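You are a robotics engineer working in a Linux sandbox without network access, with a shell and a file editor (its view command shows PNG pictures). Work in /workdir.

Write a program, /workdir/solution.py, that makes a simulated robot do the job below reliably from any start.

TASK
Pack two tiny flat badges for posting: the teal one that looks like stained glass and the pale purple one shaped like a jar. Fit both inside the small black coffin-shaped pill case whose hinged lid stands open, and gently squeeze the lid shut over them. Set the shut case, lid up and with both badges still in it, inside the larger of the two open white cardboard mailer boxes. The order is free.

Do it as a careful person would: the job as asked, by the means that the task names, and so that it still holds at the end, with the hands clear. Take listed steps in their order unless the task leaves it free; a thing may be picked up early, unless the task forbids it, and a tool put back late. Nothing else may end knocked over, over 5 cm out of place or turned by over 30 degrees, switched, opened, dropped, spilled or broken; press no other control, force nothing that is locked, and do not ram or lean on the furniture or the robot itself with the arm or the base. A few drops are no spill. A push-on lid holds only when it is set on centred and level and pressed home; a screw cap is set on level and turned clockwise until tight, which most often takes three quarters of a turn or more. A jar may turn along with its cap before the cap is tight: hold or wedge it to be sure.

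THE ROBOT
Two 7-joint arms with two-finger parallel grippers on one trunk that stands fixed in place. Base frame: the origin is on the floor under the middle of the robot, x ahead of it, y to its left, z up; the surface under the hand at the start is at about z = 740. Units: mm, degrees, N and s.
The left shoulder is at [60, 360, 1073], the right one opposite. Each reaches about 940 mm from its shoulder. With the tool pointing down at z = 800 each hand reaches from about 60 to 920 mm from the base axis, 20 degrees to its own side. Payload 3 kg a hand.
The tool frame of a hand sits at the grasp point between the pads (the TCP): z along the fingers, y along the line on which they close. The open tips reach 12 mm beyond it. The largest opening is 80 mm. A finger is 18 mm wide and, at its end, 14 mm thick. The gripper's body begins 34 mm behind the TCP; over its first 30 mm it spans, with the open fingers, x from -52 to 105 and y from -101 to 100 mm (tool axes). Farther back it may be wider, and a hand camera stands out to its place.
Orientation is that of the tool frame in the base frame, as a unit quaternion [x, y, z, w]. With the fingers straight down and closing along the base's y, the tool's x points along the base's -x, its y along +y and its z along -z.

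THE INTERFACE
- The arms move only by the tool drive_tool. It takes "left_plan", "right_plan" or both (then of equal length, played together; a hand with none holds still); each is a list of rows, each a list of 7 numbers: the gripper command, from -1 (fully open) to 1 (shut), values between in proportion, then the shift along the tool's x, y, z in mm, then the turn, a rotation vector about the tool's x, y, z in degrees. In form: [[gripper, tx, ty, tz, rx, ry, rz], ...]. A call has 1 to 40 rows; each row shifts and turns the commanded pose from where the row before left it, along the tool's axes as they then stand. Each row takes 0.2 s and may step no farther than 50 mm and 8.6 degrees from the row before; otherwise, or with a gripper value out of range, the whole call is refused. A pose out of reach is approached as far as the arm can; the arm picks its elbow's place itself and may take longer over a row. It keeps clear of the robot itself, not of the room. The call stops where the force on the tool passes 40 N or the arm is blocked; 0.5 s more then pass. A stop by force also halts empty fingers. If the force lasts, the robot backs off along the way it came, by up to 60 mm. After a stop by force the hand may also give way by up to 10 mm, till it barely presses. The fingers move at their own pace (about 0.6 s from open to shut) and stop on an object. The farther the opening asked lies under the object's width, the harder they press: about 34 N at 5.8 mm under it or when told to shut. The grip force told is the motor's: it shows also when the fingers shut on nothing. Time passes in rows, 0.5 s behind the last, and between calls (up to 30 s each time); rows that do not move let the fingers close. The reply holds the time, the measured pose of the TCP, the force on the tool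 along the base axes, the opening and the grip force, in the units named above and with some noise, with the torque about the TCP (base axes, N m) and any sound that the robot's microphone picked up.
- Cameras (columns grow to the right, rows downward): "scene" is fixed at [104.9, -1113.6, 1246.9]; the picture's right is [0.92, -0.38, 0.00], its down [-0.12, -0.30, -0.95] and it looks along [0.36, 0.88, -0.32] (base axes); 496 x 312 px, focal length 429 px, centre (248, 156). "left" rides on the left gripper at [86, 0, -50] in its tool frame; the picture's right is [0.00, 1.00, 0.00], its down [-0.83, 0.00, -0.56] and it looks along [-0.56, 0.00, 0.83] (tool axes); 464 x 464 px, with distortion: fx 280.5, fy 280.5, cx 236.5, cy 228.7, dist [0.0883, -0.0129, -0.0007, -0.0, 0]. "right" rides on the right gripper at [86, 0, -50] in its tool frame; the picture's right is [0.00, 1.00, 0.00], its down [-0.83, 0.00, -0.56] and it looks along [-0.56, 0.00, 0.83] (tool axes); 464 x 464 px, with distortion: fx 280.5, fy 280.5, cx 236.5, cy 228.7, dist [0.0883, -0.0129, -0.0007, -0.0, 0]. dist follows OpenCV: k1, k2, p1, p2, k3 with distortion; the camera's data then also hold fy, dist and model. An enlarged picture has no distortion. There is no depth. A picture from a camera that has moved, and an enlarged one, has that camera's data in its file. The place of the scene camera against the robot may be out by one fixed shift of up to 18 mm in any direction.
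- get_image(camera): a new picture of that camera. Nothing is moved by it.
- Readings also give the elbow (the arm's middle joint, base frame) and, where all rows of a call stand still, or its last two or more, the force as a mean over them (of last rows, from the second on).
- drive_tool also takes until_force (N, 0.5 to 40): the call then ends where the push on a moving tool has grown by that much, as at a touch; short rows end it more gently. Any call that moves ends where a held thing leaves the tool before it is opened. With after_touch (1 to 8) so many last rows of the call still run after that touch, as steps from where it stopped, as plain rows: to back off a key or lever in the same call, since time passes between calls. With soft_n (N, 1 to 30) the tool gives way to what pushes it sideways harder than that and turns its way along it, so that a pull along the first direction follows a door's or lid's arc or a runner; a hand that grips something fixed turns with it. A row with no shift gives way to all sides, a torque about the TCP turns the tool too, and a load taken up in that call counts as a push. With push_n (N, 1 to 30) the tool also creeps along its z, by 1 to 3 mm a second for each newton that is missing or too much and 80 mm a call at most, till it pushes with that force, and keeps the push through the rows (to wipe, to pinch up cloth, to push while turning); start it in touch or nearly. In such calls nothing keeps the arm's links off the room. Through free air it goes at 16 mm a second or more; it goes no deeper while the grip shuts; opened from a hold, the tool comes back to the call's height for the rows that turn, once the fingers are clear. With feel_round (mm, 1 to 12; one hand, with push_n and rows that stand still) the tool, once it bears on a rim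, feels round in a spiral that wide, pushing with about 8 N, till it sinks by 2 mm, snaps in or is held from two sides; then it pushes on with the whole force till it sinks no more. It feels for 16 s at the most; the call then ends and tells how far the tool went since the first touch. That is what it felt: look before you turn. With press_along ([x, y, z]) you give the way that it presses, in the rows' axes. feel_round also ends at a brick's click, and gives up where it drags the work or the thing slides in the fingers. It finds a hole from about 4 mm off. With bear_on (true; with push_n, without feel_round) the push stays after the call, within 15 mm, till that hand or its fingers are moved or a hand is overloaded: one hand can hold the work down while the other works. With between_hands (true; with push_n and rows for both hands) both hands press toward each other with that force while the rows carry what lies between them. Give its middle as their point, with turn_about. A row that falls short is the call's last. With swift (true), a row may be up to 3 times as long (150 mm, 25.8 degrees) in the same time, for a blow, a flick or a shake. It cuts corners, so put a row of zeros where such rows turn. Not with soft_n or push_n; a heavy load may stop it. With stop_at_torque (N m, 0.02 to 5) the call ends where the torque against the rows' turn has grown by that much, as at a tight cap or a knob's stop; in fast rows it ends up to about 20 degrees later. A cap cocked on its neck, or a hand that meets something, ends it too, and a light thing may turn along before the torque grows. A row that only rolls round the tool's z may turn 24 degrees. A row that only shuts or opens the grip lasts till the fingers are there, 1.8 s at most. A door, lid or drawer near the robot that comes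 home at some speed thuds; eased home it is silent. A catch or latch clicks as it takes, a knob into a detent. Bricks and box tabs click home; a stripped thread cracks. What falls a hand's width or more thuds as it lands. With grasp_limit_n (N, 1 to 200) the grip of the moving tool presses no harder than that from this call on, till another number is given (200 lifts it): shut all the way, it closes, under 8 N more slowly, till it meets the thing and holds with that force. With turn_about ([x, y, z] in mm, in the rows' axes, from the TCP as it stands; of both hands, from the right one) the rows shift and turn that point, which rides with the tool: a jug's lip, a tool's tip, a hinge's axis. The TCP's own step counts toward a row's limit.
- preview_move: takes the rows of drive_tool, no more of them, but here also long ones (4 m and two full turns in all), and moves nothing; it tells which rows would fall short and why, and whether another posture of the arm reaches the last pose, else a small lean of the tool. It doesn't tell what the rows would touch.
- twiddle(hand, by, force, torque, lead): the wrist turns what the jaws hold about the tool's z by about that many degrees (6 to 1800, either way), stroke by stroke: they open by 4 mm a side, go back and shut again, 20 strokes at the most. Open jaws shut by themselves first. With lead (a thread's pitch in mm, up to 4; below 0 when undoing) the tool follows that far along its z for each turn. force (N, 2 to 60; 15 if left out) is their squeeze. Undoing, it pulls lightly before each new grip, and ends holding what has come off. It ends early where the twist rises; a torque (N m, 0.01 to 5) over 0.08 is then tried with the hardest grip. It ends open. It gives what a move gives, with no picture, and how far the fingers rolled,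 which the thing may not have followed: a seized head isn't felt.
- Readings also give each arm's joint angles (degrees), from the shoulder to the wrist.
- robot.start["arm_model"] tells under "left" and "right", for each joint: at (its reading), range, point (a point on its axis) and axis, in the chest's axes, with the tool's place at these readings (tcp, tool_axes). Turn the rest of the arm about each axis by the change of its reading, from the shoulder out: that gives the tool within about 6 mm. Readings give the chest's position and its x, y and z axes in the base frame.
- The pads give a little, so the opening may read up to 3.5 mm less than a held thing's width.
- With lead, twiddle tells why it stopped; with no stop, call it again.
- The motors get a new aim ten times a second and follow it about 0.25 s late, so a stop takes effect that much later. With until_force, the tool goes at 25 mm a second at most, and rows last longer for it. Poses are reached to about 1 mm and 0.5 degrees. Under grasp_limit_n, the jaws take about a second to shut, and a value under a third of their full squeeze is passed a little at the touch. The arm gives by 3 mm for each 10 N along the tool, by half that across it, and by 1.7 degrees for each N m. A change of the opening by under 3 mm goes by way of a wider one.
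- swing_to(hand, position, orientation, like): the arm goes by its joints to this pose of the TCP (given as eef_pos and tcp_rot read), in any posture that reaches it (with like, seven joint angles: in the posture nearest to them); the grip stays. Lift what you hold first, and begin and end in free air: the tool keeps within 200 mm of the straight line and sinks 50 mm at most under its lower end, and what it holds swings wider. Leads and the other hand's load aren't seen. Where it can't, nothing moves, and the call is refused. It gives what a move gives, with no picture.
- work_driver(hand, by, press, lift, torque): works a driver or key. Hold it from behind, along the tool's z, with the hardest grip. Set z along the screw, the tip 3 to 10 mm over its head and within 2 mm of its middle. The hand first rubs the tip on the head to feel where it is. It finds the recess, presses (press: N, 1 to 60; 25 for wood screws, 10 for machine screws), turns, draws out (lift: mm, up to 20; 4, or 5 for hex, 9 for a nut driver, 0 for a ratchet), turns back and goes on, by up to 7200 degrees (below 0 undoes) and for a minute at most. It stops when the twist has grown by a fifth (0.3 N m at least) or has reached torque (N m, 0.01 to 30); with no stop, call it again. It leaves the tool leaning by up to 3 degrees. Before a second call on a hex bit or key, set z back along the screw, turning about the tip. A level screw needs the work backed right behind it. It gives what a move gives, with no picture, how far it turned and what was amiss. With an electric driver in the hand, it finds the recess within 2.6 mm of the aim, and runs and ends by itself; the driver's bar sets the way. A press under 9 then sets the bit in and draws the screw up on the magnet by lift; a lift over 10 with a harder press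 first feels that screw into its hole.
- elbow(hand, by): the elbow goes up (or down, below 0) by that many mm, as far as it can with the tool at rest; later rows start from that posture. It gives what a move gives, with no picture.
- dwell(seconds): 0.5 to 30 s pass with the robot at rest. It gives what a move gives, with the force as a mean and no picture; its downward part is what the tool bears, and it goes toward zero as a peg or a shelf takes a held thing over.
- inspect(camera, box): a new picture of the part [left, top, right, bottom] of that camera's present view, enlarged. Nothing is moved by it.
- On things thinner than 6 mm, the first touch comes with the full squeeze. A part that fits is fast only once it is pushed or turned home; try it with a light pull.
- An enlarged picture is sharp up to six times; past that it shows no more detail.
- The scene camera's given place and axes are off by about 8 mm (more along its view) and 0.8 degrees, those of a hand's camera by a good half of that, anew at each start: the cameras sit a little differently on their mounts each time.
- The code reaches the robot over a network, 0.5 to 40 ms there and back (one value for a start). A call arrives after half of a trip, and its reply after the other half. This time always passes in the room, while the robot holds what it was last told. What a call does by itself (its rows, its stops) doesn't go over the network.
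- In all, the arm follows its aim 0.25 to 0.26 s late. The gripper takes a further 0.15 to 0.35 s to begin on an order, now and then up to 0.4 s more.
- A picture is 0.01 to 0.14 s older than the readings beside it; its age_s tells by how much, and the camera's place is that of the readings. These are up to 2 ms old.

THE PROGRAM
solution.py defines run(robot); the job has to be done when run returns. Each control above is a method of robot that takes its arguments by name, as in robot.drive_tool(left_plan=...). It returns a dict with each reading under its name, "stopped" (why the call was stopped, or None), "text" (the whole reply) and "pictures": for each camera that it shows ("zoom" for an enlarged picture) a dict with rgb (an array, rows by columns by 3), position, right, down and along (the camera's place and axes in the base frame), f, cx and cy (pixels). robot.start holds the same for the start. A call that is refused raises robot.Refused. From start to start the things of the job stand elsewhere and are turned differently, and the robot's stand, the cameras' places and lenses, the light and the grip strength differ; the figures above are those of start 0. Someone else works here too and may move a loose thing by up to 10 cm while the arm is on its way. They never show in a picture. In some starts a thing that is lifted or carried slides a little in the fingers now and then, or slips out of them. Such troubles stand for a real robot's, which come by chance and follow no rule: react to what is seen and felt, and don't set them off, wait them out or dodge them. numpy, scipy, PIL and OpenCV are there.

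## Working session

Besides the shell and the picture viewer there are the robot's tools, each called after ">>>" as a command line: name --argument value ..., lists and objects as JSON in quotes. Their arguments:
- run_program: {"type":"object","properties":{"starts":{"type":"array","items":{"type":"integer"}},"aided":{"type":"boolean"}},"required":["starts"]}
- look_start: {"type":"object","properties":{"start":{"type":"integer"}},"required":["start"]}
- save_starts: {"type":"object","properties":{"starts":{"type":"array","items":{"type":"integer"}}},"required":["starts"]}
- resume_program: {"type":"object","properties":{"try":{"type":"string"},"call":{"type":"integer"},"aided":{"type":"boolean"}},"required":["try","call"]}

Start 0 reads:
time_s: 0.0
left_eef_pos: [545.9, 277.2, 1043.6]
left_tcp_rot: [0.0, 1.0, 0.0, 0.0]
left_ft_force: [0.4, 0.3, 0.1]
left_torque: [-0.01, 0.03, 0.0]
left_finger_gap: 80.0
left_grasp_force: 0.1
left_joint angles: [5.4, -7.6, 4.2, 131.6, 0.7, 56.0, 9.2]
left_elbow: [97.2, 350.1, 1398.0]
right_eef_pos: [574.9, -216.6, 1104.2]
right_tcp_rot: [0.0, 1.0, 0.0, 0.0]
right_ft_force: [-0.6, -0.2, 0.0]
right_torque: [-0.01, 0.03, 0.03]
right_finger_gap: 80.2
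right_grasp_force: 0.1
right_joint angles: [10.5, -3.6, 4.9, 117.8, 0.3, 65.8, 15.3]
right_elbow: [120.0, -342.6, 1395.4]
chest position: [0.2, -0.0, 1073.1]
chest axes: [[1.0, -0.0002, 0.0], [0.0002, 1.0, 0.0], [0.0, 0.0, 1.0]]
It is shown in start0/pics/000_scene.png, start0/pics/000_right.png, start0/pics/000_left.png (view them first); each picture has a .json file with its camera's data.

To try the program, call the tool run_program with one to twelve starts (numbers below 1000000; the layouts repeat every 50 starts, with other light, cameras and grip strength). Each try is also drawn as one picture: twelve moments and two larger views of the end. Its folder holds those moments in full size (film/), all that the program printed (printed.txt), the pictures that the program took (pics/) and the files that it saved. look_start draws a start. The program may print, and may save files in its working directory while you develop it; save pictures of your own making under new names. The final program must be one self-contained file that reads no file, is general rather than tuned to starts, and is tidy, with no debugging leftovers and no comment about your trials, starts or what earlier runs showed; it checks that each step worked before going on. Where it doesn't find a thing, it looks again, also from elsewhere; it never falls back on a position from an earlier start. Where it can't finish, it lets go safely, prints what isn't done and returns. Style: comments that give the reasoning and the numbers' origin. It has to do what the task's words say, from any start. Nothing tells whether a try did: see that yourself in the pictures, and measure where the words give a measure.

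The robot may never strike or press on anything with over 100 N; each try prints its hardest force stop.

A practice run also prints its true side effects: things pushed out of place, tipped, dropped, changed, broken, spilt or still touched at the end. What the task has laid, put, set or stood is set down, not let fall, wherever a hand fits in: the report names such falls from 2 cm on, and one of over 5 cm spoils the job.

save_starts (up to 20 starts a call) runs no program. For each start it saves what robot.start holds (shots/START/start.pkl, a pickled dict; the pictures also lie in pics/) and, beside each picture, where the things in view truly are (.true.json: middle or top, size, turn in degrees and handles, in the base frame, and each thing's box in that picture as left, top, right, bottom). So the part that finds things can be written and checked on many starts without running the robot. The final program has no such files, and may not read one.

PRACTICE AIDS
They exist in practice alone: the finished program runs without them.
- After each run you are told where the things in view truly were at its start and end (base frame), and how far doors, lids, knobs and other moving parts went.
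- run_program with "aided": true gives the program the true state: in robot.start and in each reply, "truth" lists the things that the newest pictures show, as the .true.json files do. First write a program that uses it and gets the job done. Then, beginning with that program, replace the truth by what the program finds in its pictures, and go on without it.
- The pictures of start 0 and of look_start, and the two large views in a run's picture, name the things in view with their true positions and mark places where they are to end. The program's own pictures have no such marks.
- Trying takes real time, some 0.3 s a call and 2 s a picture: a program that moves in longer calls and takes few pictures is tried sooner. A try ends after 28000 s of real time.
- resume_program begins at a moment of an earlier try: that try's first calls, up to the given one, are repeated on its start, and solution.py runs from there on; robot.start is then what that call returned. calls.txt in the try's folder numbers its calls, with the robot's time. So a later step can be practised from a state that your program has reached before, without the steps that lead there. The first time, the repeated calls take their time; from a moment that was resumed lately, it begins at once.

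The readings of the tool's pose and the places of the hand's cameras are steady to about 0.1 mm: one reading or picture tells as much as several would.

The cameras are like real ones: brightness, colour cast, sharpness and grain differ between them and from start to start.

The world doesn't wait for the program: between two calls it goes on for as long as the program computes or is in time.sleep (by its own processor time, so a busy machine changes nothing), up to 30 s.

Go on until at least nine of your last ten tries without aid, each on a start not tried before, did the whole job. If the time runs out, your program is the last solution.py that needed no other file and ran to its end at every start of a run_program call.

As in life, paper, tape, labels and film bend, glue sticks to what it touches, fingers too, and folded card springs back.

```bash
cd /workdir; ls -laR . | head -50; cat start0/pics/*.json; nproc; python3 --version
```

```text
.:
total 16
drwxr-xr-x  4 agent agent 4096 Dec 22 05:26 .
drwxr-xr-x 22 root  root  4096 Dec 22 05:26 ..
drwxr-xr-x  2 agent agent 4096 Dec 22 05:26 pics
drwxr-xr-x  3 agent agent 4096 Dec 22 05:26 start0

./pics:
total 8
drwxr-xr-x 2 agent agent 4096 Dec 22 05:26 .
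drwxr-xr-x 4 agent agent 4096 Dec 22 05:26 ..

./start0:
total 12
drwxr-xr-x 3 agent agent 4096 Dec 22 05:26 .
drwxr-xr-x 4 agent agent 4096 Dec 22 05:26 ..
drwxr-xr-x 2 agent agent 4096 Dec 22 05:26 pics

./start0/pics:
total 848
drwxr-xr-x 2 agent agent   4096 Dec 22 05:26 .
drwxr-xr-x 3 agent agent   4096 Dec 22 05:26 ..
-rw-r--r-- 1 agent agent    272 Jan  1  1970 000_left.json
-rw-r--r-- 1 agent agent 334659 Jan  1  1970 000_left.png
-rw-r--r-- 1 agent agent    273 Jan  1  1970 000_right.json
-rw-r--r-- 1 agent agent 292241 Jan  1  1970 000_right.png
-rw-r--r-- 1 agent agent    196 Jan  1  1970 000_scene.json
-rw-r--r-- 1 agent agent 216213 Jan  1  1970 000_scene.png
{"position": [459.7, 277.2, 1093.3], "right": [0.0011, 1.0, -0.0004], "down": [0.8265, -0.0006, 0.5629], "along": [0.5629, -0.0009, -0.8265], "f": 280.5, "cx": 236.5, "cy": 228.7, "fy": 280.5, "dist": [0.0883, -0.0129, -0.0007, -0.0, 0], "model": "radial", "age_s": 0.045}{"position": [488.1, -216.6, 1154.6], "right": [0.0005, 1.0, -0.0005], "down": [0.8268, -0.0001, 0.5624], "along": [0.5624, -0.0007, -0.8268], "f": 280.5, "cx": 236.5, "cy": 228.7, "fy": 280.5, "dist": [0.0883, -0.0129, -0.0007, -0.0, 0], "model": "radial", "age_s": 0.029}{"position": [104.9, -1113.6, 1246.9], "right": [0.9247, -0.3807, 0.0], "down": [-0.1219, -0.296, -0.9474], "along": [0.3607, 0.876, -0.3201], "f": 428.6, "cx": 248.0, "cy": 156.0, "age_s": 0.081}2
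Python 3.13.15
```

View /workdir/start0/pics/000_scene.png

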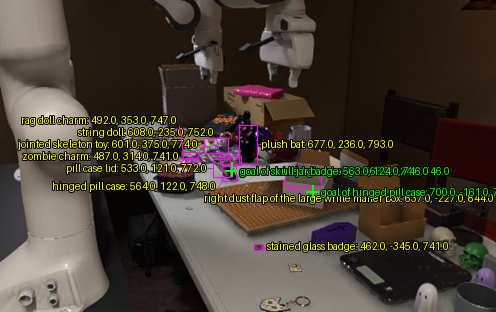

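View /workdir/start0/pics/000_right.png

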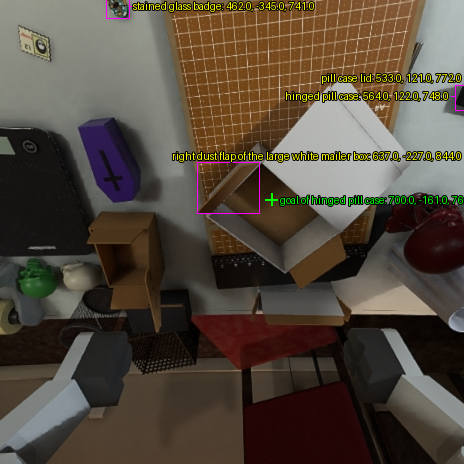

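View /workdir/start0/pics/000_left.png

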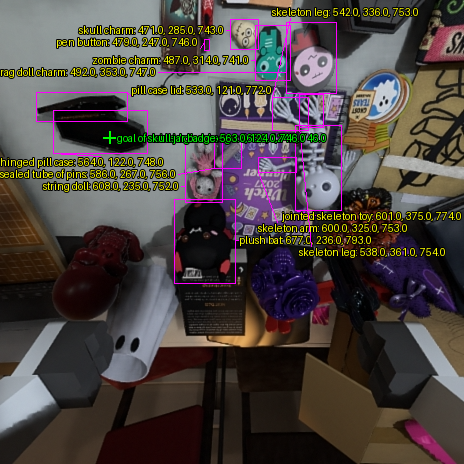

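>>> save_starts --starts '[0,1,2,3,4,5,6,7,8,9,10,11,12,13,14,15,16,17,18,19]'

```text
shots/0: start.pkl, pics/000_scene.true.json, pics/000_right.true.json, pics/000_left.true.json
shots/1: start.pkl, pics/000_scene.true.json, pics/000_right.true.json, pics/000_left.true.json
shots/2: start.pkl, pics/000_scene.true.json, pics/000_right.true.json, pics/000_left.true.json
shots/3: start.pkl, pics/000_scene.true.json, pics/000_right.true.json, pics/000_left.true.json
shots/4: start.pkl, pics/000_scene.true.json, pics/000_right.true.json, pics/000_left.true.json
shots/5: start.pkl, pics/000_scene.true.json, pics/000_right.true.json, pics/000_left.true.json
shots/6: start.pkl, pics/000_scene.true.json, pics/000_right.true.json, pics/000_left.true.json
shots/7: start.pkl, pics/000_scene.true.json, pics/000_right.true.json, pics/000_left.true.json
shots/8: start.pkl, pics/000_scene.true.json, pics/000_right.true.json, pics/000_left.true.json
shots/9: start.pkl, pics/000_scene.true.json, pics/000_right.true.json, pics/000_left.true.json
shots/10: start.pkl, pics/000_scene.true.json, pics/000_right.true.json, pics/000_left.true.json
shots/11: start.pkl, pics/000_scene.true.json, pics/000_right.true.json, pics/000_left.true.json
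shots/12: start.pkl, pics/000_scene.true.json, pics/000_right.true.json, pics/000_left.true.json
shots/13: start.pkl, pics/000_scene.true.json, pics/000_right.true.json, pics/000_left.true.json
shots/14: start.pkl, pics/000_scene.true.json, pics/000_right.true.json, pics/000_left.true.json
shots/15: start.pkl, pics/000_scene.true.json, pics/000_right.true.json, pics/000_left.true.json
shots/16: start.pkl, pics/000_scene.true.json, pics/000_right.true.json, pics/000_left.true.json
shots/17: start.pkl, pics/000_scene.true.json, pics/000_right.true.json, pics/000_left.true.json
shots/18: start.pkl, pics/000_scene.true.json, pics/000_right.true.json, pics/000_left.true.json
shots/19: start.pkl, pics/000_scene.true.json, pics/000_right.true.json, pics/000_left.true.json
```

>>> look_start --start 1

```text
time_s: 0.0
left_eef_pos: [596.4, 194.7, 1058.2]
left_tcp_rot: [0.0, 1.0, 0.0, 0.0]
left_ft_force: [0.1, 0.6, 0.1]
left_torque: [-0.01, 0.02, 0.02]
left_finger_gap: 79.9
left_grasp_force: 0.0
left_joint angles: [11.8, 3.0, 5.3, 116.8, -0.3, 60.3, 17.3]
left_elbow: [155.8, 331.3, 1381.7]
right_eef_pos: [599.7, -261.5, 1067.0]
right_tcp_rot: [0.0, 1.0, 0.0, 0.0]
right_ft_force: [0.3, -0.1, 0.2]
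right_torque: [0.01, 0.03, 0.01]
right_finger_gap: 80.0
right_grasp_force: 0.0
right_joint angles: [5.5, 0.4, 4.9, 118.6, 0.0, 60.9, 10.4]
right_elbow: [143.9, -345.5, 1389.7]
chest position: [-0.1, -0.1, 1072.9]
chest axes: [[1.0, -0.0002, 0.0], [0.0002, 1.0, 0.0], [0.0, 0.0, 1.0]]
pictures: runs/002_start1/pics/000_scene.png, runs/002_start1/pics/000_right.png, runs/002_start1/pics/000_left.png
```

```bash
cd /workdir; ls -R shots/0; for c in scene right left; do echo $c; python3 -c "
import json
d=json.load(open('shots/0/pics/000_$c.true.json'))
print(type(d))
for e in (d if isinstance(d,list) else d.items()): print(e)
"; done; python3 -c "
import pickle
d=pickle.load(open('shots/0/start.pkl','rb'))
for k,v in d.items():
    if k=='pictures':
        for c,p in v.items(): print(c,{a:(b if a!='rgb' else b.shape) for a,b in p.items()})
    else: print(k,v)
"; pip list 2>/dev/null
```

```text
shots/0:
pics
start.pkl

shots/0/pics:
000_left.json
000_left.png
000_left.true.json
000_right.json
000_right.png
000_right.true.json
000_scene.json
000_scene.png
000_scene.true.json
scene
<class 'dict'>
('time_s', 0.0)
('things', [{'name': 'stained glass badge', 'centre': [462.0, -345.0, 741.0], 'size': [24.0, 19.0, 3.0], 'yaw': -150.0, 'tilt': 0, 'foot_top_z': [740.0, 743.0], 'box': [254, 244, 263, 250]}, {'name': 'hinged pill case', 'centre': [564.0, 122.0, 748.0], 'size': [43.0, 90.0, 16.0], 'yaw': 1.0, 'tilt': 0, 'foot_top_z': [740.0, 756.0], 'box': [222, 166, 236, 181]}, {'name': 'pill case lid', 'centre': [533.0, 121.0, 772.0], 'handles': [[525.0, 121.0, 789.0]], 'moves': 'turns', 'axis': [0.11, -0.99, 0.0], 'pivot': [542.0, 135.0, 756.0], 'now': 115.0, 'shut_open': [0.0, 115.0], 'box': [213, 159, 230, 177]}, {'name': 'large white mailer box', 'top': [700.0, -161.0, 762.0],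 'size': [146.0, 94.0], 'yaw': -132.0}, {'name': 'right dust flap of the large white mailer box', 'centre': [637.0, -227.0, 844.0], 'handles': [[630.0, -238.0, 862.0]], 'moves': 'turns', 'axis': [0.74, -0.67, 0.0], 'pivot': [647.0, -219.0, 827.0], 'now': 125.0, 'shut_open': [0.0, 200.0], 'box': [285, 172, 321, 186]}, {'name': 'plush bat', 'centre': [677.0, 236.0, 793.0], 'corners': [[707.0, 231.0, 817.0], [681.0, 271.0, 815.0], [647.0, 237.0, 765.0], [677.0, 204.0, 816.0]], 'top_z': 860.0, 'box': [239, 125, 257, 164]}, {'name': 'sealed tube of pins', 'centre': [586.0, 267.0, 756.0], 'size': [12.0, 12.0, 36.0], 'yaw': -65.0, 'tilt': 90, 'foot_top_z': [750.0, 762.0]}, {'name': 'skeleton leg', 'centre': [542.0, 336.0, 753.0], 'moves': 'turns', 'axis': [-0.01, -0.05, 1.0], 'pivot': [554.0, 355.0, 754.0], 'now': 9.3, 'shut_open': [-45.0, 45.0]}, {'name': 'jointed skeleton toy', 'centre': [601.0, 375.0, 774.0], 'size': [54.0, 97.0, 46.0], 'yaw': -90.0, 'tilt': 3, 'foot_top_z': [750.0, 799.0], 'box': [204, 138, 228, 153]}, {'name': 'skeleton arm', 'centre': [600.0, 325.0, 753.0], 'moves': 'turns', 'axis': [-0.01, -0.05, 1.0], 'pivot': [597.0, 347.0, 754.0], 'now': 0.8, 'shut_open': [-45.0, 45.0]}, {'name': 'skeleton leg', 'centre': [538.0, 361.0, 754.0], 'moves': 'turns', 'axis': [-0.01, -0.05, 1.0], 'pivot': [551.0, 370.0, 754.0], 'now': -15.0, 'shut_open': [-45.0, 45.0]}, {'name': 'string doll', 'centre': [608.0, 235.0, 752.0], 'size': [48.0, 72.0, 23.0], 'yaw': -90.0, 'tilt': 0, 'foot_top_z': [740.0, 763.0], 'box': [220, 156, 241, 165]}, {'name': 'pen button', 'centre': [479.0, 247.0, 746.0], 'moves': 'slides', 'axis': [-1.0, 0.09, 0.0], 'now': -0.0, 'shut_open': [0.0, 5.0]}, {'name': 'zombie charm', 'centre': [487.0, 314.0, 741.0], 'size': [34.0, 45.0, 3.0], 'yaw': -90.0, 'tilt':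 0, 'foot_top_z': [740.0, 743.0], 'box': [185, 158, 198, 162]}, {'name': 'skull charm', 'centre': [471.0, 285.0, 743.0], 'size': [27.0, 23.0, 7.0], 'yaw': -90.0, 'tilt': 0, 'foot_top_z': [740.0, 747.0]}, {'name': 'rag doll charm', 'centre': [492.0, 353.0, 747.0], 'size': [50.0, 59.0, 3.0], 'yaw': -90.0, 'tilt': 10, 'foot_top_z': [740.0, 754.0], 'box': [183, 152, 198, 159]}])
right
<class 'dict'>
('time_s', 0.0)
('things', [{'name': 'stained glass badge', 'centre': [462.0, -345.0, 741.0], 'size': [24.0, 19.0, 3.0], 'yaw': -150.0, 'tilt': 0, 'foot_top_z': [740.0, 743.0], 'box': [106, -10, 129, 18]}, {'name': 'hinged pill case', 'centre': [564.0, 122.0, 748.0], 'size': [43.0, 90.0, 16.0], 'yaw': 1.0, 'tilt': 0, 'foot_top_z': [740.0, 756.0], 'box': [455, 85, 477, 110]}, {'name': 'pill case lid', 'centre': [533.0, 121.0, 772.0], 'handles': [[525.0, 121.0, 789.0]], 'moves': 'turns', 'axis': [0.11, -0.99, 0.0], 'pivot': [542.0, 135.0, 756.0], 'now': 115.0, 'shut_open': [0.0, 115.0], 'box': [471, 80, 478, 88]}, {'name': 'large white mailer box', 'top': [700.0, -161.0, 762.0], 'size': [146.0, 94.0], 'yaw': -132.0}, {'name': 'right dust flap of the large white mailer box', 'centre': [637.0, -227.0, 844.0], 'handles': [[630.0, -238.0, 862.0]], 'moves': 'turns', 'axis': [0.74, -0.67, 0.0], 'pivot': [647.0, -219.0, 827.0], 'now': 125.0, 'shut_open': [0.0, 200.0], 'box': [197, 162, 259, 213]}, {'name': 'plush bat', 'centre': [677.0, 236.0, 793.0], 'corners': [[707.0, 231.0, 817.0], [681.0, 271.0, 815.0], [647.0, 237.0, 765.0], [677.0, 204.0, 816.0]], 'top_z': 860.0}, {'name': 'sealed tube of pins', 'centre': [586.0, 267.0, 756.0], 'size': [12.0, 12.0, 36.0], 'yaw': -65.0, 'tilt': 90, 'foot_top_z': [750.0, 762.0]}, {'name': 'skeleton leg', 'centre': [542.0, 336.0, 753.0], 'moves': 'turns',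 'axis': [-0.01, -0.05, 1.0], 'pivot': [554.0, 355.0, 754.0], 'now': 9.3, 'shut_open': [-45.0, 45.0]}, {'name': 'jointed skeleton toy', 'centre': [601.0, 375.0, 774.0], 'size': [54.0, 97.0, 46.0], 'yaw': -90.0, 'tilt': 3, 'foot_top_z': [750.0, 799.0]}, {'name': 'skeleton arm', 'centre': [600.0, 325.0, 753.0], 'moves': 'turns', 'axis': [-0.01, -0.05, 1.0], 'pivot': [597.0, 347.0, 754.0], 'now': 0.8, 'shut_open': [-45.0, 45.0]}, {'name': 'skeleton leg', 'centre': [538.0, 361.0, 754.0], 'moves': 'turns', 'axis': [-0.01, -0.05, 1.0], 'pivot': [551.0, 370.0, 754.0], 'now': -15.0, 'shut_open': [-45.0, 45.0]}, {'name': 'string doll', 'centre': [608.0, 235.0, 752.0], 'size': [48.0, 72.0, 23.0], 'yaw': -90.0, 'tilt': 0, 'foot_top_z': [740.0, 763.0]}, {'name': 'pen button', 'centre': [479.0, 247.0, 746.0], 'moves': 'slides', 'axis': [-1.0, 0.09, 0.0], 'now': -0.0, 'shut_open': [0.0, 5.0]}, {'name': 'zombie charm', 'centre': [487.0, 314.0, 741.0], 'size': [34.0, 45.0, 3.0], 'yaw': -90.0, 'tilt': 0, 'foot_top_z': [740.0, 743.0]}, {'name': 'skull charm', 'centre': [471.0, 285.0, 743.0], 'size': [27.0, 23.0, 7.0], 'yaw': -90.0, 'tilt': 0, 'foot_top_z': [740.0, 747.0]}, {'name': 'rag doll charm', 'centre': [492.0, 353.0, 747.0], 'size': [50.0, 59.0, 3.0], 'yaw': -90.0, 'tilt': 10, 'foot_top_z': [740.0, 754.0]}])
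left
<class 'dict'>
('time_s', 0.0)
('things', [{'name': 'stained glass badge', 'centre': [462.0, -345.0, 741.0], 'size': [24.0, 19.0, 3.0], 'yaw': -150.0, 'tilt': 0, 'foot_top_z': [740.0, 743.0]}, {'name': 'hinged pill case', 'centre': [564.0, 122.0, 748.0], 'size': [43.0, 90.0, 16.0], 'yaw': 1.0, 'tilt': 0, 'foot_top_z': [740.0, 756.0], 'box': [53, 110, 147, 153]}, {'name': 'pill case lid', 'centre': [533.0, 121.0, 772.0], 'handles': [[525.0, 121.0, 789.0]], 'moves': 'turns', 'axis': [0.11, -0.99, 0.0], 'pivot': [542.0, 135.0, 756.0], 'now': 115.0, 'shut_open': [0.0, 115.0], 'box': [36, 92, 127, 121]}, {'name': 'large white mailer box', 'top': [700.0, -161.0, 762.0], 'size': [146.0, 94.0], 'yaw': -132.0}, {'name': 'right dust flap of the large white mailer box', 'centre': [637.0, -227.0, 844.0], 'handles': [[630.0, -238.0, 862.0]], 'moves': 'turns', 'axis': [0.74, -0.67, 0.0], 'pivot': [647.0, -219.0, 827.0], 'now': 125.0, 'shut_open': [0.0, 200.0]}, {'name': 'plush bat', 'centre': [677.0, 236.0, 793.0], 'corners': [[707.0, 231.0, 817.0], [681.0, 271.0, 815.0], [647.0, 237.0, 765.0], [677.0, 204.0, 816.0]], 'top_z': 860.0, 'box': [174, 199, 235, 283]}, {'name': 'sealed tube of pins', 'centre': [586.0, 267.0, 756.0], 'size': [12.0, 12.0, 36.0], 'yaw': -65.0, 'tilt': 90, 'foot_top_z': [750.0, 762.0], 'box': [214, 140, 241, 168]}, {'name': 'skeleton leg', 'centre': [542.0, 336.0, 753.0], 'moves': 'turns', 'axis': [-0.01, -0.05, 1.0], 'pivot': [554.0, 355.0, 754.0], 'now': 9.3, 'shut_open': [-45.0, 45.0], 'box': [272, 97, 308, 130]}, {'name': 'jointed skeleton toy', 'centre': [601.0, 375.0, 774.0], 'size': [54.0, 97.0, 46.0], 'yaw': -90.0, 'tilt': 3, 'foot_top_z': [750.0, 799.0], 'box': [295, 125, 341, 210]}, {'name': 'skeleton arm', 'centre': [600.0, 325.0, 753.0], 'moves':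 'turns', 'axis': [-0.01, -0.05, 1.0], 'pivot': [597.0, 347.0, 754.0], 'now': 0.8, 'shut_open': [-45.0, 45.0], 'box': [258, 157, 296, 172]}, {'name': 'skeleton leg', 'centre': [538.0, 361.0, 754.0], 'moves': 'turns', 'axis': [-0.01, -0.05, 1.0], 'pivot': [551.0, 370.0, 754.0], 'now': -15.0, 'shut_open': [-45.0, 45.0], 'box': [299, 94, 323, 127]}, {'name': 'string doll', 'centre': [608.0, 235.0, 752.0], 'size': [48.0, 72.0, 23.0], 'yaw': -90.0, 'tilt': 0, 'foot_top_z': [740.0, 763.0], 'box': [185, 139, 222, 202]}, {'name': 'pen button', 'centre': [479.0, 247.0, 746.0], 'moves': 'slides', 'axis': [-1.0, 0.09, 0.0], 'now': -0.0, 'shut_open': [0.0, 5.0], 'box': [204, 39, 209, 50]}, {'name': 'zombie charm', 'centre': [487.0, 314.0, 741.0], 'size': [34.0, 45.0, 3.0], 'yaw': -90.0, 'tilt': 0, 'foot_top_z': [740.0, 743.0], 'box': [255, 25, 290, 80]}, {'name': 'skull charm', 'centre': [471.0, 285.0, 743.0], 'size': [27.0, 23.0, 7.0], 'yaw': -90.0, 'tilt': 0, 'foot_top_z': [740.0, 747.0], 'box': [230, 19, 258, 49]}, {'name': 'rag doll charm', 'centre': [492.0, 353.0, 747.0], 'size': [50.0, 59.0, 3.0], 'yaw': -90.0, 'tilt': 10, 'foot_top_z': [740.0, 754.0], 'box': [286, 22, 336, 93]}])
stopped None
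text time_s: 0.0
left_eef_pos: [545.9, 277.2, 1043.6]
left_tcp_rot: [0.0, 1.0, 0.0, 0.0]
left_ft_force: [0.4, 0.3, 0.1]
left_torque: [-0.01, 0.03, 0.0]
left_finger_gap: 80.0
left_grasp_force: 0.1
left_joint angles: [5.4, -7.6, 4.2, 131.6, 0.7, 56.0, 9.2]
left_elbow: [97.2, 350.1, 1398.0]
right_eef_pos: [574.9, -216.6, 1104.2]
right_tcp_rot: [0.0, 1.0, 0.0, 0.0]
right_ft_force: [-0.6, -0.2, 0.0]
right_torque: [-0.01, 0.03, 0.03]
right_finger_gap: 80.2
right_grasp_force: 0.1
right_joint angles: [10.5, -3.6, 4.9, 117.8, 0.3, 65.8, 15.3]
right_elbow: [120.0, -342.6, 1395.4]
chest position: [0.2, -0.0, 1073.1]
chest axes: [[1.0, -0.0002, 0.0], [0.0002, 1.0, 0.0], [0.0, 0.0, 1.0]]
time_s 0.0
left_eef_pos [545.9, 277.2, 1043.6]
left_tcp_rot [0.0, 1.0, 0.0, 0.0]
left_ft_force [0.4, 0.3, 0.1]
left_torque [-0.01, 0.03, 0.0]
left_finger_gap 80.0
left_grasp_force 0.1
left_joint angles [5.4, -7.6, 4.2, 131.6, 0.7, 56.0, 9.2]
left_elbow [97.2, 350.1, 1398.0]
right_eef_pos [574.9, -216.6, 1104.2]
right_tcp_rot [0.0, 1.0, 0.0, 0.0]
right_ft_force [-0.6, -0.2, 0.0]
right_torque [-0.01, 0.03, 0.03]
right_finger_gap 80.2
right_grasp_force 0.1
right_joint angles [10.5, -3.6, 4.9, 117.8, 0.3, 65.8, 15.3]
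right_elbow [120.0, -342.6, 1395.4]
chest position [0.2, -0.0, 1073.1]
chest axes [[1.0, -0.0002, 0.0], [0.0002, 1.0, 0.0], [0.0, 0.0, 1.0]]
scene {'position': array([  104.9, -1113.6,  1246.9]), 'right': array([ 0.9247, -0.3807,  0.    ]), 'down': array([-0.1219, -0.296 , -0.9474]), 'along': array([ 0.3607,  0.876 , -0.3201]), 'f': 428.6, 'cx': 248.0, 'cy': 156.0, 'age_s': 0.081, 'rgb': (312, 496, 3)}
right {'position': array([ 488.1, -216.6, 1154.6]), 'right': array([ 5.e-04,  1.e+00, -5.e-04]), 'down': array([ 8.268e-01, -1.000e-04,  5.624e-01]), 'along': array([ 5.624e-01, -7.000e-04, -8.268e-01]), 'f': 280.5, 'cx': 236.5, 'cy': 228.7, 'fy': 280.5, 'dist': array([ 0.0883, -0.0129, -0.0007, -0.    ,  0.    ]), 'model': 'radial', 'age_s': 0.029, 'rgb': (464, 464, 3)}
left {'position': array([ 459.7,  277.2, 1093.3]), 'right': array([ 1.1e-03,  1.0e+00, -4.0e-04]), 'down': array([ 8.265e-01, -6.000e-04,  5.629e-01]), 'along': array([ 0.5629, -0.0009, -0.8265]), 'f': 280.5, 'cx': 236.5, 'cy': 228.7, 'fy': 280.5, 'dist': array([ 0.0883, -0.0129, -0.0007, -0.    ,  0.    ]), 'model': 'radial', 'age_s': 0.045, 'rgb': (464, 464, 3)}
arm_model {'left': {'at': [5.4, -7.58, 4.17, 131.58, 0.66, 55.99, 9.16], 'range': [[-164.0, 164.0], [-99.0, 99.0], [-164.0, 164.0], [6.0, 174.0], [-164.0, 164.0], [-33.0, 179.0], [-209.0, 119.0]], 'point': [[60.0, 360.0, 0.0], [60.0, 360.0, 0.0], [18.5, 363.9, 313.2], [99.1, 350.3, 324.1], [458.8, 291.2, 177.7], [458.8, 291.2, 177.7], [545.6, 277.2, 70.7]], 'axis': [[0.0, 0.0, -1.0], [0.0942, 0.9956, 0.0], [0.1314, -0.0124, -0.9913], [0.1658, 0.9861, 0.0096], [-0.8184, 0.1321, 0.5593], [0.1594, 0.9872, 0.0], [0.0, 0.0, 1.0]], 'slides': [False, False, False, False, False, False, False], 'tcp': [545.6, 277.2, -29.3], 'tool_axes': [[-1.0, 0.0002, 0.0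], [0.0002, 1.0, 0.0], [0.0, 0.0, -1.0]]}, 'right': {'at': [10.54, -3.6, 4.94, 117.8, 0.34, 65.8, 15.34], 'range': [[-164.0, 164.0], [-99.0, 99.0], [-164.0, 164.0], [6.0, 174.0], [-164.0, 164.0], [-33.0, 179.0], [-209.0, 119.0]], 'point': [[60.0, -360.0, 0.0], [60.0, -360.0, 0.0], [40.5, -363.6, 315.4], [119.8, -341.6, 320.5], [490.1, -239.6, 238.3], [490.1, -239.6, 238.3], [575.0, -216.4, 131.3]], 'axis': [[0.0, 0.0, 1.0], [-0.1829, 0.9831, 0.0], [-0.0617, -0.0115, 0.998], [-0.2667, 0.9638, -0.0054], [0.8796, 0.2411, -0.4101], [-0.2644, 0.9644, 0.0], [-0.0001, 0.0, -1.0]], 'slides': [False, False, False, False, False, False, False], 'tcp': [575.0, -216.4, 31.3], 'tool_axes': [[-1.0, 0.0001, 0.0001], [0.0001, 1.0, 0.0], [-0.0001, 0.0, -1.0]]}}
```

View /workdir/runs/002_start1/pics/000_scene.png

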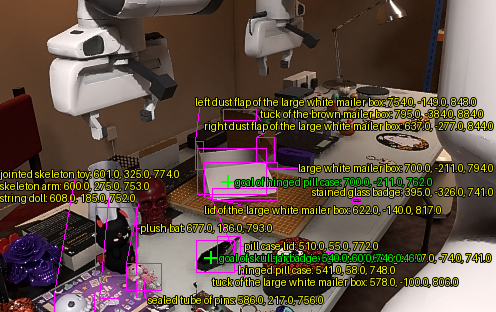

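View /workdir/runs/002_start1/pics/000_right.png

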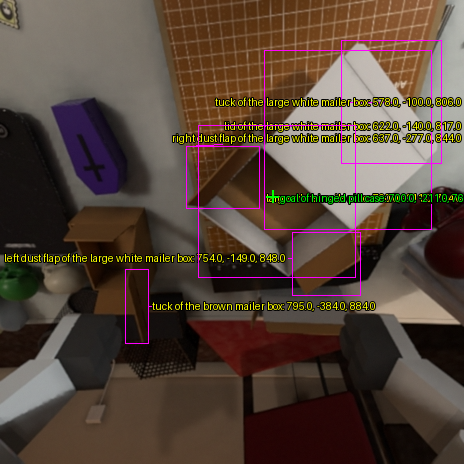

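View /workdir/runs/002_start1/pics/000_left.png

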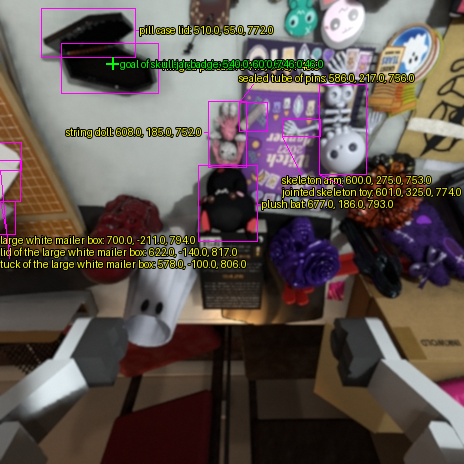

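>>> save_starts --starts '[20,21,22,23,24,25,26,27,28,29,30,31,32,33,34,35,36,37,38,39]'

```text
shots/20: start.pkl, pics/000_scene.true.json, pics/000_right.true.json, pics/000_left.true.json
shots/21: start.pkl, pics/000_scene.true.json, pics/000_right.true.json, pics/000_left.true.json
shots/22: start.pkl, pics/000_scene.true.json, pics/000_right.true.json, pics/000_left.true.json
shots/23: start.pkl, pics/000_scene.true.json, pics/000_right.true.json, pics/000_left.true.json
shots/24: start.pkl, pics/000_scene.true.json, pics/000_right.true.json, pics/000_left.true.json
shots/25: start.pkl, pics/000_scene.true.json, pics/000_right.true.json, pics/000_left.true.json
shots/26: start.pkl, pics/000_scene.true.json, pics/000_right.true.json, pics/000_left.true.json
shots/27: start.pkl, pics/000_scene.true.json, pics/000_right.true.json, pics/000_left.true.json
shots/28: start.pkl, pics/000_scene.true.json, pics/000_right.true.json, pics/000_left.true.json
shots/29: start.pkl, pics/000_scene.true.json, pics/000_right.true.json, pics/000_left.true.json
shots/30: start.pkl, pics/000_scene.true.json, pics/000_right.true.json, pics/000_left.true.json
shots/31: start.pkl, pics/000_scene.true.json, pics/000_right.true.json, pics/000_left.true.json
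shots/32: start.pkl, pics/000_scene.true.json, pics/000_right.true.json, pics/000_left.true.json
shots/33: start.pkl, pics/000_scene.true.json, pics/000_right.true.json, pics/000_left.true.json
shots/34: start.pkl, pics/000_scene.true.json, pics/000_right.true.json, pics/000_left.true.json
shots/35: start.pkl, pics/000_scene.true.json, pics/000_right.true.json, pics/000_left.true.json
shots/36: start.pkl, pics/000_scene.true.json, pics/000_right.true.json, pics/000_left.true.json
shots/37: start.pkl, pics/000_scene.true.json, pics/000_right.true.json, pics/000_left.true.json
shots/38: start.pkl, pics/000_scene.true.json, pics/000_right.true.json, pics/000_left.true.json
shots/39: start.pkl, pics/000_scene.true.json, pics/000_right.true.json, pics/000_left.true.json
```

```bash
cd /workdir; cat > tab.py <<'E'
import json,sys,pickle,glob,os
import numpy as np
ids=sorted(int(os.path.basename(p)) for p in glob.glob('shots/*'))
names={}
for s in ids:
    T={}
    for c in ('scene','left','right'):
        for t in json.load(open(f'shots/{s}/pics/000_{c}.true.json'))['things']:
            e=T.setdefault(t['name'],dict(t,cams=''))
            if 'box' in t: e['cams']+=c[0]
            names[t['name']]=names.get(t['name'],0)+1
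    d=pickle.load(open(f'shots/{s}/start.pkl','rb'))
    def f(n):
        t=T.get(n)
        if not t: return '-'.ljust(30)
        return f"{[int(v) for v in t.get('centre',t.get('top'))]} {t.get('yaw',t.get('now'))} {t['cams']}".ljust(30)
    print(s,f('stained glass badge'),f('skull jar badge'),f('hinged pill case'),f('large white mailer box'),f('pill case lid'),d['pictures']['scene']['position'],d['left_eef_pos'],d['right_eef_pos'])
print(names)
E
python3 tab.py
```

```text
0 [462, -345, 741] -150.0 sr     -                              [564, 122, 748] 1.0 slr        [700, -161, 762] -132.0        [533, 121, 772] 115.0 slr      [  104.9 -1113.6  1246.9] [545.9, 277.2, 1043.6] [574.9, -216.6, 1104.2]
1 [395, -326, 741] -151.0 s      [357, -74, 741] 102.0 s        [541, 58, 748] 5.0 sl          [700, -211, 762] -132.0 slr    [510, 55, 772] 115.0 sl        [  90.   612.2 1258.4] [596.4, 194.7, 1058.2] [599.7, -261.5, 1067.0]
2 [413, -262, 741] 93.0 sr       [439, -206, 741] -8.0 sr       [636, 86, 748] 180.0 slr       [750, -211, 762] -132.0        [667, 87, 772] 115.0 slr       [  76.6 -805.2 1069.8] [500.7, 164.1, 1046.5] [477.2, -274.1, 1018.7]
3 [530, -320, 741] -175.0 sr     [432, -6, 741] -11.0 s         [628, 120, 748] -58.0 sl       [750, -160, 762] -132.0 slr    [611, 146, 772] 115.0 sl       [ 313.8 -767.2 1213.6] [539.8, 264.8, 1066.7] [608.9, -286.6, 1026.5]
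4 [317, -95, 741] 165.0 s        -                              [511, 116, 748] 8.0 slr        [700, -161, 762] -132.0 slr    [481, 111, 772] 115.0 slr      [1225.6  138.7 1280.9] [536.4, 230.6, 1079.4] [535.3, -176.0, 1053.9]
5 [324, -185, 741] -104.0 s      [398, -30, 741] -137.0 r       [517, 89, 748] -41.0 slr       [700, -161, 762] -132.0        [493, 109, 772] 115.0 s        [1272.1   94.8 1171.3] [646.5, 230.9, 1019.0] [493.8, -228.8, 1068.0]
6 [341, 12, 741] -106.0 s        [392, -49, 741] 22.0 sr        [554, 178, 748] -94.0 slr      [700, -111, 762] -132.0        [555, 209, 772] 115.0 slr      [ 101.9 -745.6 1076.3] [518.9, 311.6, 1028.5] [479.2, -75.9, 1045.7]
7 -                              [635, 52, 741] -173.0 l        [718, 64, 748] 69.0 sl         [800, -211, 762] -132.0 slr    [708, 35, 772] 115.0 sl        [ 217.7 1018.8 1191.2] [623.2, 167.2, 1112.5] [606.6, -298.1, 1014.8]
8 [489, -360, 741] 33.0 s        -                              [653, 181, 748] 39.0 slr       [800, -111, 762] -132.0        [629, 161, 772] 115.0 sl       [ 297.6 -824.8 1258. ] [625.0, 271.7, 1035.8] [617.9, -168.3, 1061.8]
9 -                              [516, 102, 741] 90.0 sl        [570, 124, 748] -90.0 sl       [750, -111, 762] -132.0 slr    [570, 155, 772] 115.0 sl       [1166.5  501.5 1227.2] [461.4, 303.0, 1078.7] [627.3, -227.1, 1009.4]
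10 [436, -124, 741] -120.0 r      [448, -177, 741] -102.0 sr     [602, 43, 748] -132.0 slr      [750, -210, 762] -132.0        [622, 67, 772] 115.0 sl        [ 255.5  706.3 1193.6] [635.2, 195.2, 1079.5] [530.3, -326.3, 1106.5]
11 -                              -                              [610, 83, 748] -11.0 sl        [700, -211, 762] -132.0 slr    [579, 88, 772] 115.0 sl        [1415.3  480.5 1303.6] [509.8, 136.8, 1082.3] [597.1, -312.5, 1014.6]
12 [529, -361, 741] 5.0 sr        [593, 71, 741] -41.0 l         [724, 143, 748] -139.0 sl      [800, -161, 762] -132.0        [747, 165, 772] 115.0 sl       [ 405.2 -864.2 1175.2] [477.7, 223.7, 1051.3] [640.5, -225.1, 1058.5]
13 [553, -365, 741] 38.0 r        [485, -127, 741] -107.0 r      [746, 106, 748] -13.0 slr      [800, -161, 762] -132.0        [715, 112, 772] 115.0 slr      [ 968.2  612.9 1099.8] [524.7, 197.9, 1087.3] [574.1, -239.9, 1054.6]
14 [455, -169, 741] -118.0 s      [610, 18, 741] -80.0 slr       [689, 85, 748] 136.0 slr       [800, -211, 762] -132.0        [712, 64, 772] 115.0 slr       [1195.7  413.  1254.4] [530.7, 172.0, 1028.9] [607.9, -201.3, 1057.7]
15 [526, -369, 741] 151.0 r       -                              [661, 122, 748] 130.0 sl       [800, -160, 762] -132.0        [682, 99, 772] 115.0 sl        [1387.4   55.1 1198.2] [622.4, 276.1, 1007.8] [557.3, -288.5, 1090.9]
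16 [447, -323, 741] 121.0 s       -                              [556, 71, 748] 93.0 sl         [750, -161, 762] -132.0        [558, 40, 772] 115.0 sl        [1305.5 -188.5 1154.1] [652.0, 206.0, 1029.1] [576.3, -296.0, 1089.4]
17 [522, -323, 741] 175.0 r       [427, -144, 741] -166.0 r      [720, 150, 748] 0.0 slr        [800, -161, 762] -132.0 slr    [689, 149, 772] 115.0 slr      [ 906.7  715.2 1060.7] [470.2, 247.3, 1105.0] [537.5, -213.5, 1023.2]
18 [411, -243, 741] -53.0 s       -                              [589, 94, 748] -3.0 sl         [750, -161, 762] -132.0        [558, 95, 772] 115.0 sl        [1198.8 -449.3 1189.6] [650.7, 193.4, 1058.4] [538.1, -277.5, 1074.0]
19 [365, -333, 741] -154.0 s      [336, -129, 741] -55.0 s       [608, 137, 748] -158.0 sl      [700, -161, 762] -132.0 slr    [637, 149, 772] 115.0 sl       [ 304.4 -865.2 1185.1] [536.9, 197.8, 1034.8] [565.5, -225.4, 1012.3]
20 [472, -408, 741] 55.0 sr       [454, -123, 741] 74.0 sr       [630, 86, 748] 11.0 sl         -                              [600, 79, 772] 115.0 sl        [1068.9  384.7 1230.4] [501.2, 129.5, 1019.1] [519.8, -320.2, 1035.0]
21 [389, -111, 741] 75.0 sr       [383, -67, 741] -168.0 r       [545, 153, 748] -19.0 slr      [750, -111, 762] -132.0        [515, 162, 772] 115.0 slr      [1103.5 -506.1 1218.8] [534.3, 346.3, 1060.8] [501.1, -170.4, 1085.9]
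22 [437, -8, 741] -162.0 s        [436, -157, 741] 50.0 s        [567, 90, 748] -111.0 sl       [750, -161, 762] -132.0        [578, 120, 772] 115.0 sl       [ 246.2 -791.1 1147.2] [495.4, 262.0, 1038.3] [615.3, -255.6, 1088.6]
23 -                              -                              [637, 132, 748] 80.0 sl        [800, -161, 762] -132.0 slr    [632, 101, 772] 115.0 sl       [1204.4  592.5 1133.4] [578.2, 320.5, 1080.4] [587.2, -192.6, 1027.6]
24 [381, -220, 741] 122.0 s       [545, 75, 741] -85.0 l         [607, 124, 748] 76.0 sl        [750, -161, 762] -132.0        [600, 93, 772] 115.0 sl        [ 184.5 -760.7 1258.7] [530.8, 268.6, 1038.2] [547.7, -209.2, 1018.0]
25 [465, -393, 741] -132.0 r      -                              [607, 129, 748] 129.0 slr      [700, -161, 762] -132.0 slr    [627, 105, 772] 115.0 slr      [ 235.5  957.1 1405.8] [649.2, 228.0, 1109.2] [518.4, -193.3, 1014.3]
26 [381, -193, 741] -141.0 s      [543, 117, 741] 2.0 l          [637, 112, 748] -176.0 slr     [750, -161, 762] -132.0 sr     [668, 115, 772] 115.0 sl       [ 213.  -807.  1111.7] [566.4, 320.2, 1072.9] [609.5, -190.1, 1017.5]
27 [448, -360, 741] -70.0 s       -                              [607, 193, 748] -55.0 sl       [700, -111, 762] -132.0        [589, 218, 772] 115.0 sl       [1188.  -501.4 1161.2] [442.2, 278.7, 1027.4] [619.5, -245.8, 1111.5]
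28 [416, -202, 741] -20.0 sr      [432, -116, 741] 9.0 sr        [566, 131, 748] -166.0 sl      [750, -160, 762] -132.0        [596, 140, 772] 115.0 sl       [  28.3 -684.4 1202.2] [575.6, 215.1, 1065.1] [504.0, -210.8, 1019.6]
29 [343, -90, 741] -10.0 s        [511, 99, 741] -120.0 l        [612, 113, 748] -103.0 sl      [700, -161, 762] -132.0 slr    [618, 144, 772] 115.0 sl       [  38.7 -739.3 1195.4] [492.1, 232.8, 1004.3] [604.8, -216.6, 1022.0]
30 [362, -33, 741] -19.0 sl       [392, -112, 741] -38.0 s       [606, 107, 748] -125.0 slr     [700, -161, 762] -132.0 slr    [623, 133, 772] 115.0 sl       [  41.2 -718.2 1219. ] [471.8, 232.7, 1110.8] [528.3, -222.3, 1023.8]
31 [403, -271, 741] -125.0 s      [572, 133, 741] -122.0 slr     [691, 169, 748] -11.0 slr      [750, -111, 762] -132.0 sr     [660, 174, 772] 115.0 slr      [1257.4 -292.9 1257.1] [610.1, 327.3, 1060.1] [607.1, -128.5, 1049.0]
32 [410, -121, 741] -30.0 s       [407, -180, 741] 150.0 s       [553, 74, 748] 161.0 sl        [750, -211, 762] -132.0        [583, 65, 772] 115.0 sl        [ 357.  -861.2 1154.1] [624.0, 301.7, 1029.1] [584.4, -245.2, 1064.4]
33 [536, -321, 741] 19.0 sr       -                              [656, 173, 748] -40.0 slr      [800, -111, 762] -132.0        [631, 192, 772] 115.0 sl       [1345.9   81.4 1258.5] [459.7, 246.4, 1082.3] [564.9, -184.6, 1084.0]
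34 [516, -400, 741] -59.0 sr      [448, -141, 741] -106.0 s      [655, 47, 748] -6.0 slr        [750, -211, 762] -132.0        [624, 50, 772] 115.0 sl        [  19.6 -673.3 1154.9] [572.8, 206.0, 1009.2] [596.0, -302.4, 1073.2]
35 [477, -280, 741] -124.0 sr     [497, -25, 741] 90.0 sr        [671, 107, 748] -32.0 slr      [800, -161, 762] -132.0        [644, 123, 772] 115.0 slr      [ 151.1 -745.6 1118.8] [551.6, 280.4, 1004.2] [495.5, -187.3, 1108.0]
36 [508, 116, 741] 169.0 slr      [437, -83, 741] -179.0 r       [675, 152, 748] -12.0 slr      [750, -111, 762] -132.0        [644, 158, 772] 115.0 slr      [1214.5 -410.5 1148. ] [573.1, 381.6, 1082.2] [498.1, -162.4, 1071.6]
37 [423, -341, 741] -18.0 sr      [451, -186, 741] -121.0 r      [557, 48, 748] -96.0 slr       [750, -211, 794] -132.0 slr    [559, 79, 772] 115.0 slr       [1217.2 -415.6 1250.3] [584.5, 159.1, 1101.0] [480.5, -209.4, 1035.4]
38 [416, -120, 741] -115.0 s      [567, 88, 741] 170.0 lr        [631, 147, 748] -104.0 slr     [800, -161, 762] -132.0        [638, 178, 772] 115.0 sl       [ 145.3 -773.9 1095.3] [476.3, 313.0, 1072.1] [578.2, -176.1, 1106.8]
39 [542, -456, 741] 88.0 r        [562, 28, 741] -153.0 slr      [657, 68, 748] 106.0 slr       [800, -211, 762] -132.0        [667, 39, 772] 115.0 slr       [ 152.8  568.6 1225. ] [655.6, 243.8, 1098.8] [509.0, -225.4, 1060.8]
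{'stained glass badge': 108, 'hinged pill case': 120, 'pill case lid': 120, 'large white mailer box': 159, 'right dust flap of the large white mailer box': 114, 'plush bat': 57, 'sealed tube of pins': 63, 'skeleton leg': 99, 'jointed skeleton toy': 36, 'skeleton arm': 54, 'string doll': 45, 'pen button': 66, 'zombie charm': 30, 'skull charm': 48, 'rag doll charm': 21, 'skull jar badge': 87, 'lid of the large white mailer box': 87, 'left dust flap of the large white mailer box': 39, 'tuck of the brown mailer box': 33, 'tuck of the large white mailer box': 81, 'heart box lid': 30, 'bookmark': 54, 'spider pen': 45, 'key ring': 21, 'feather page marker': 93, 'small coffin box lid': 18, 'right dust flap of the brown mailer box': 18, 'small coffin box': 18, 'lid of the brown mailer box': 15, 'gridded measuring board': 27, 'melting skull figurine': 9, 'rose skull figurine': 3, 'wrapped planner': 18, 'ghost vase': 3, 'postage stamp badge': 6, 'web heart keychain': 9, 'coffin box lid': 27, 'sticky note pack': 18, 'heart box': 6, 'steel rod': 6, 'ghost earrings on card': 6, 'coffin box': 3}
```

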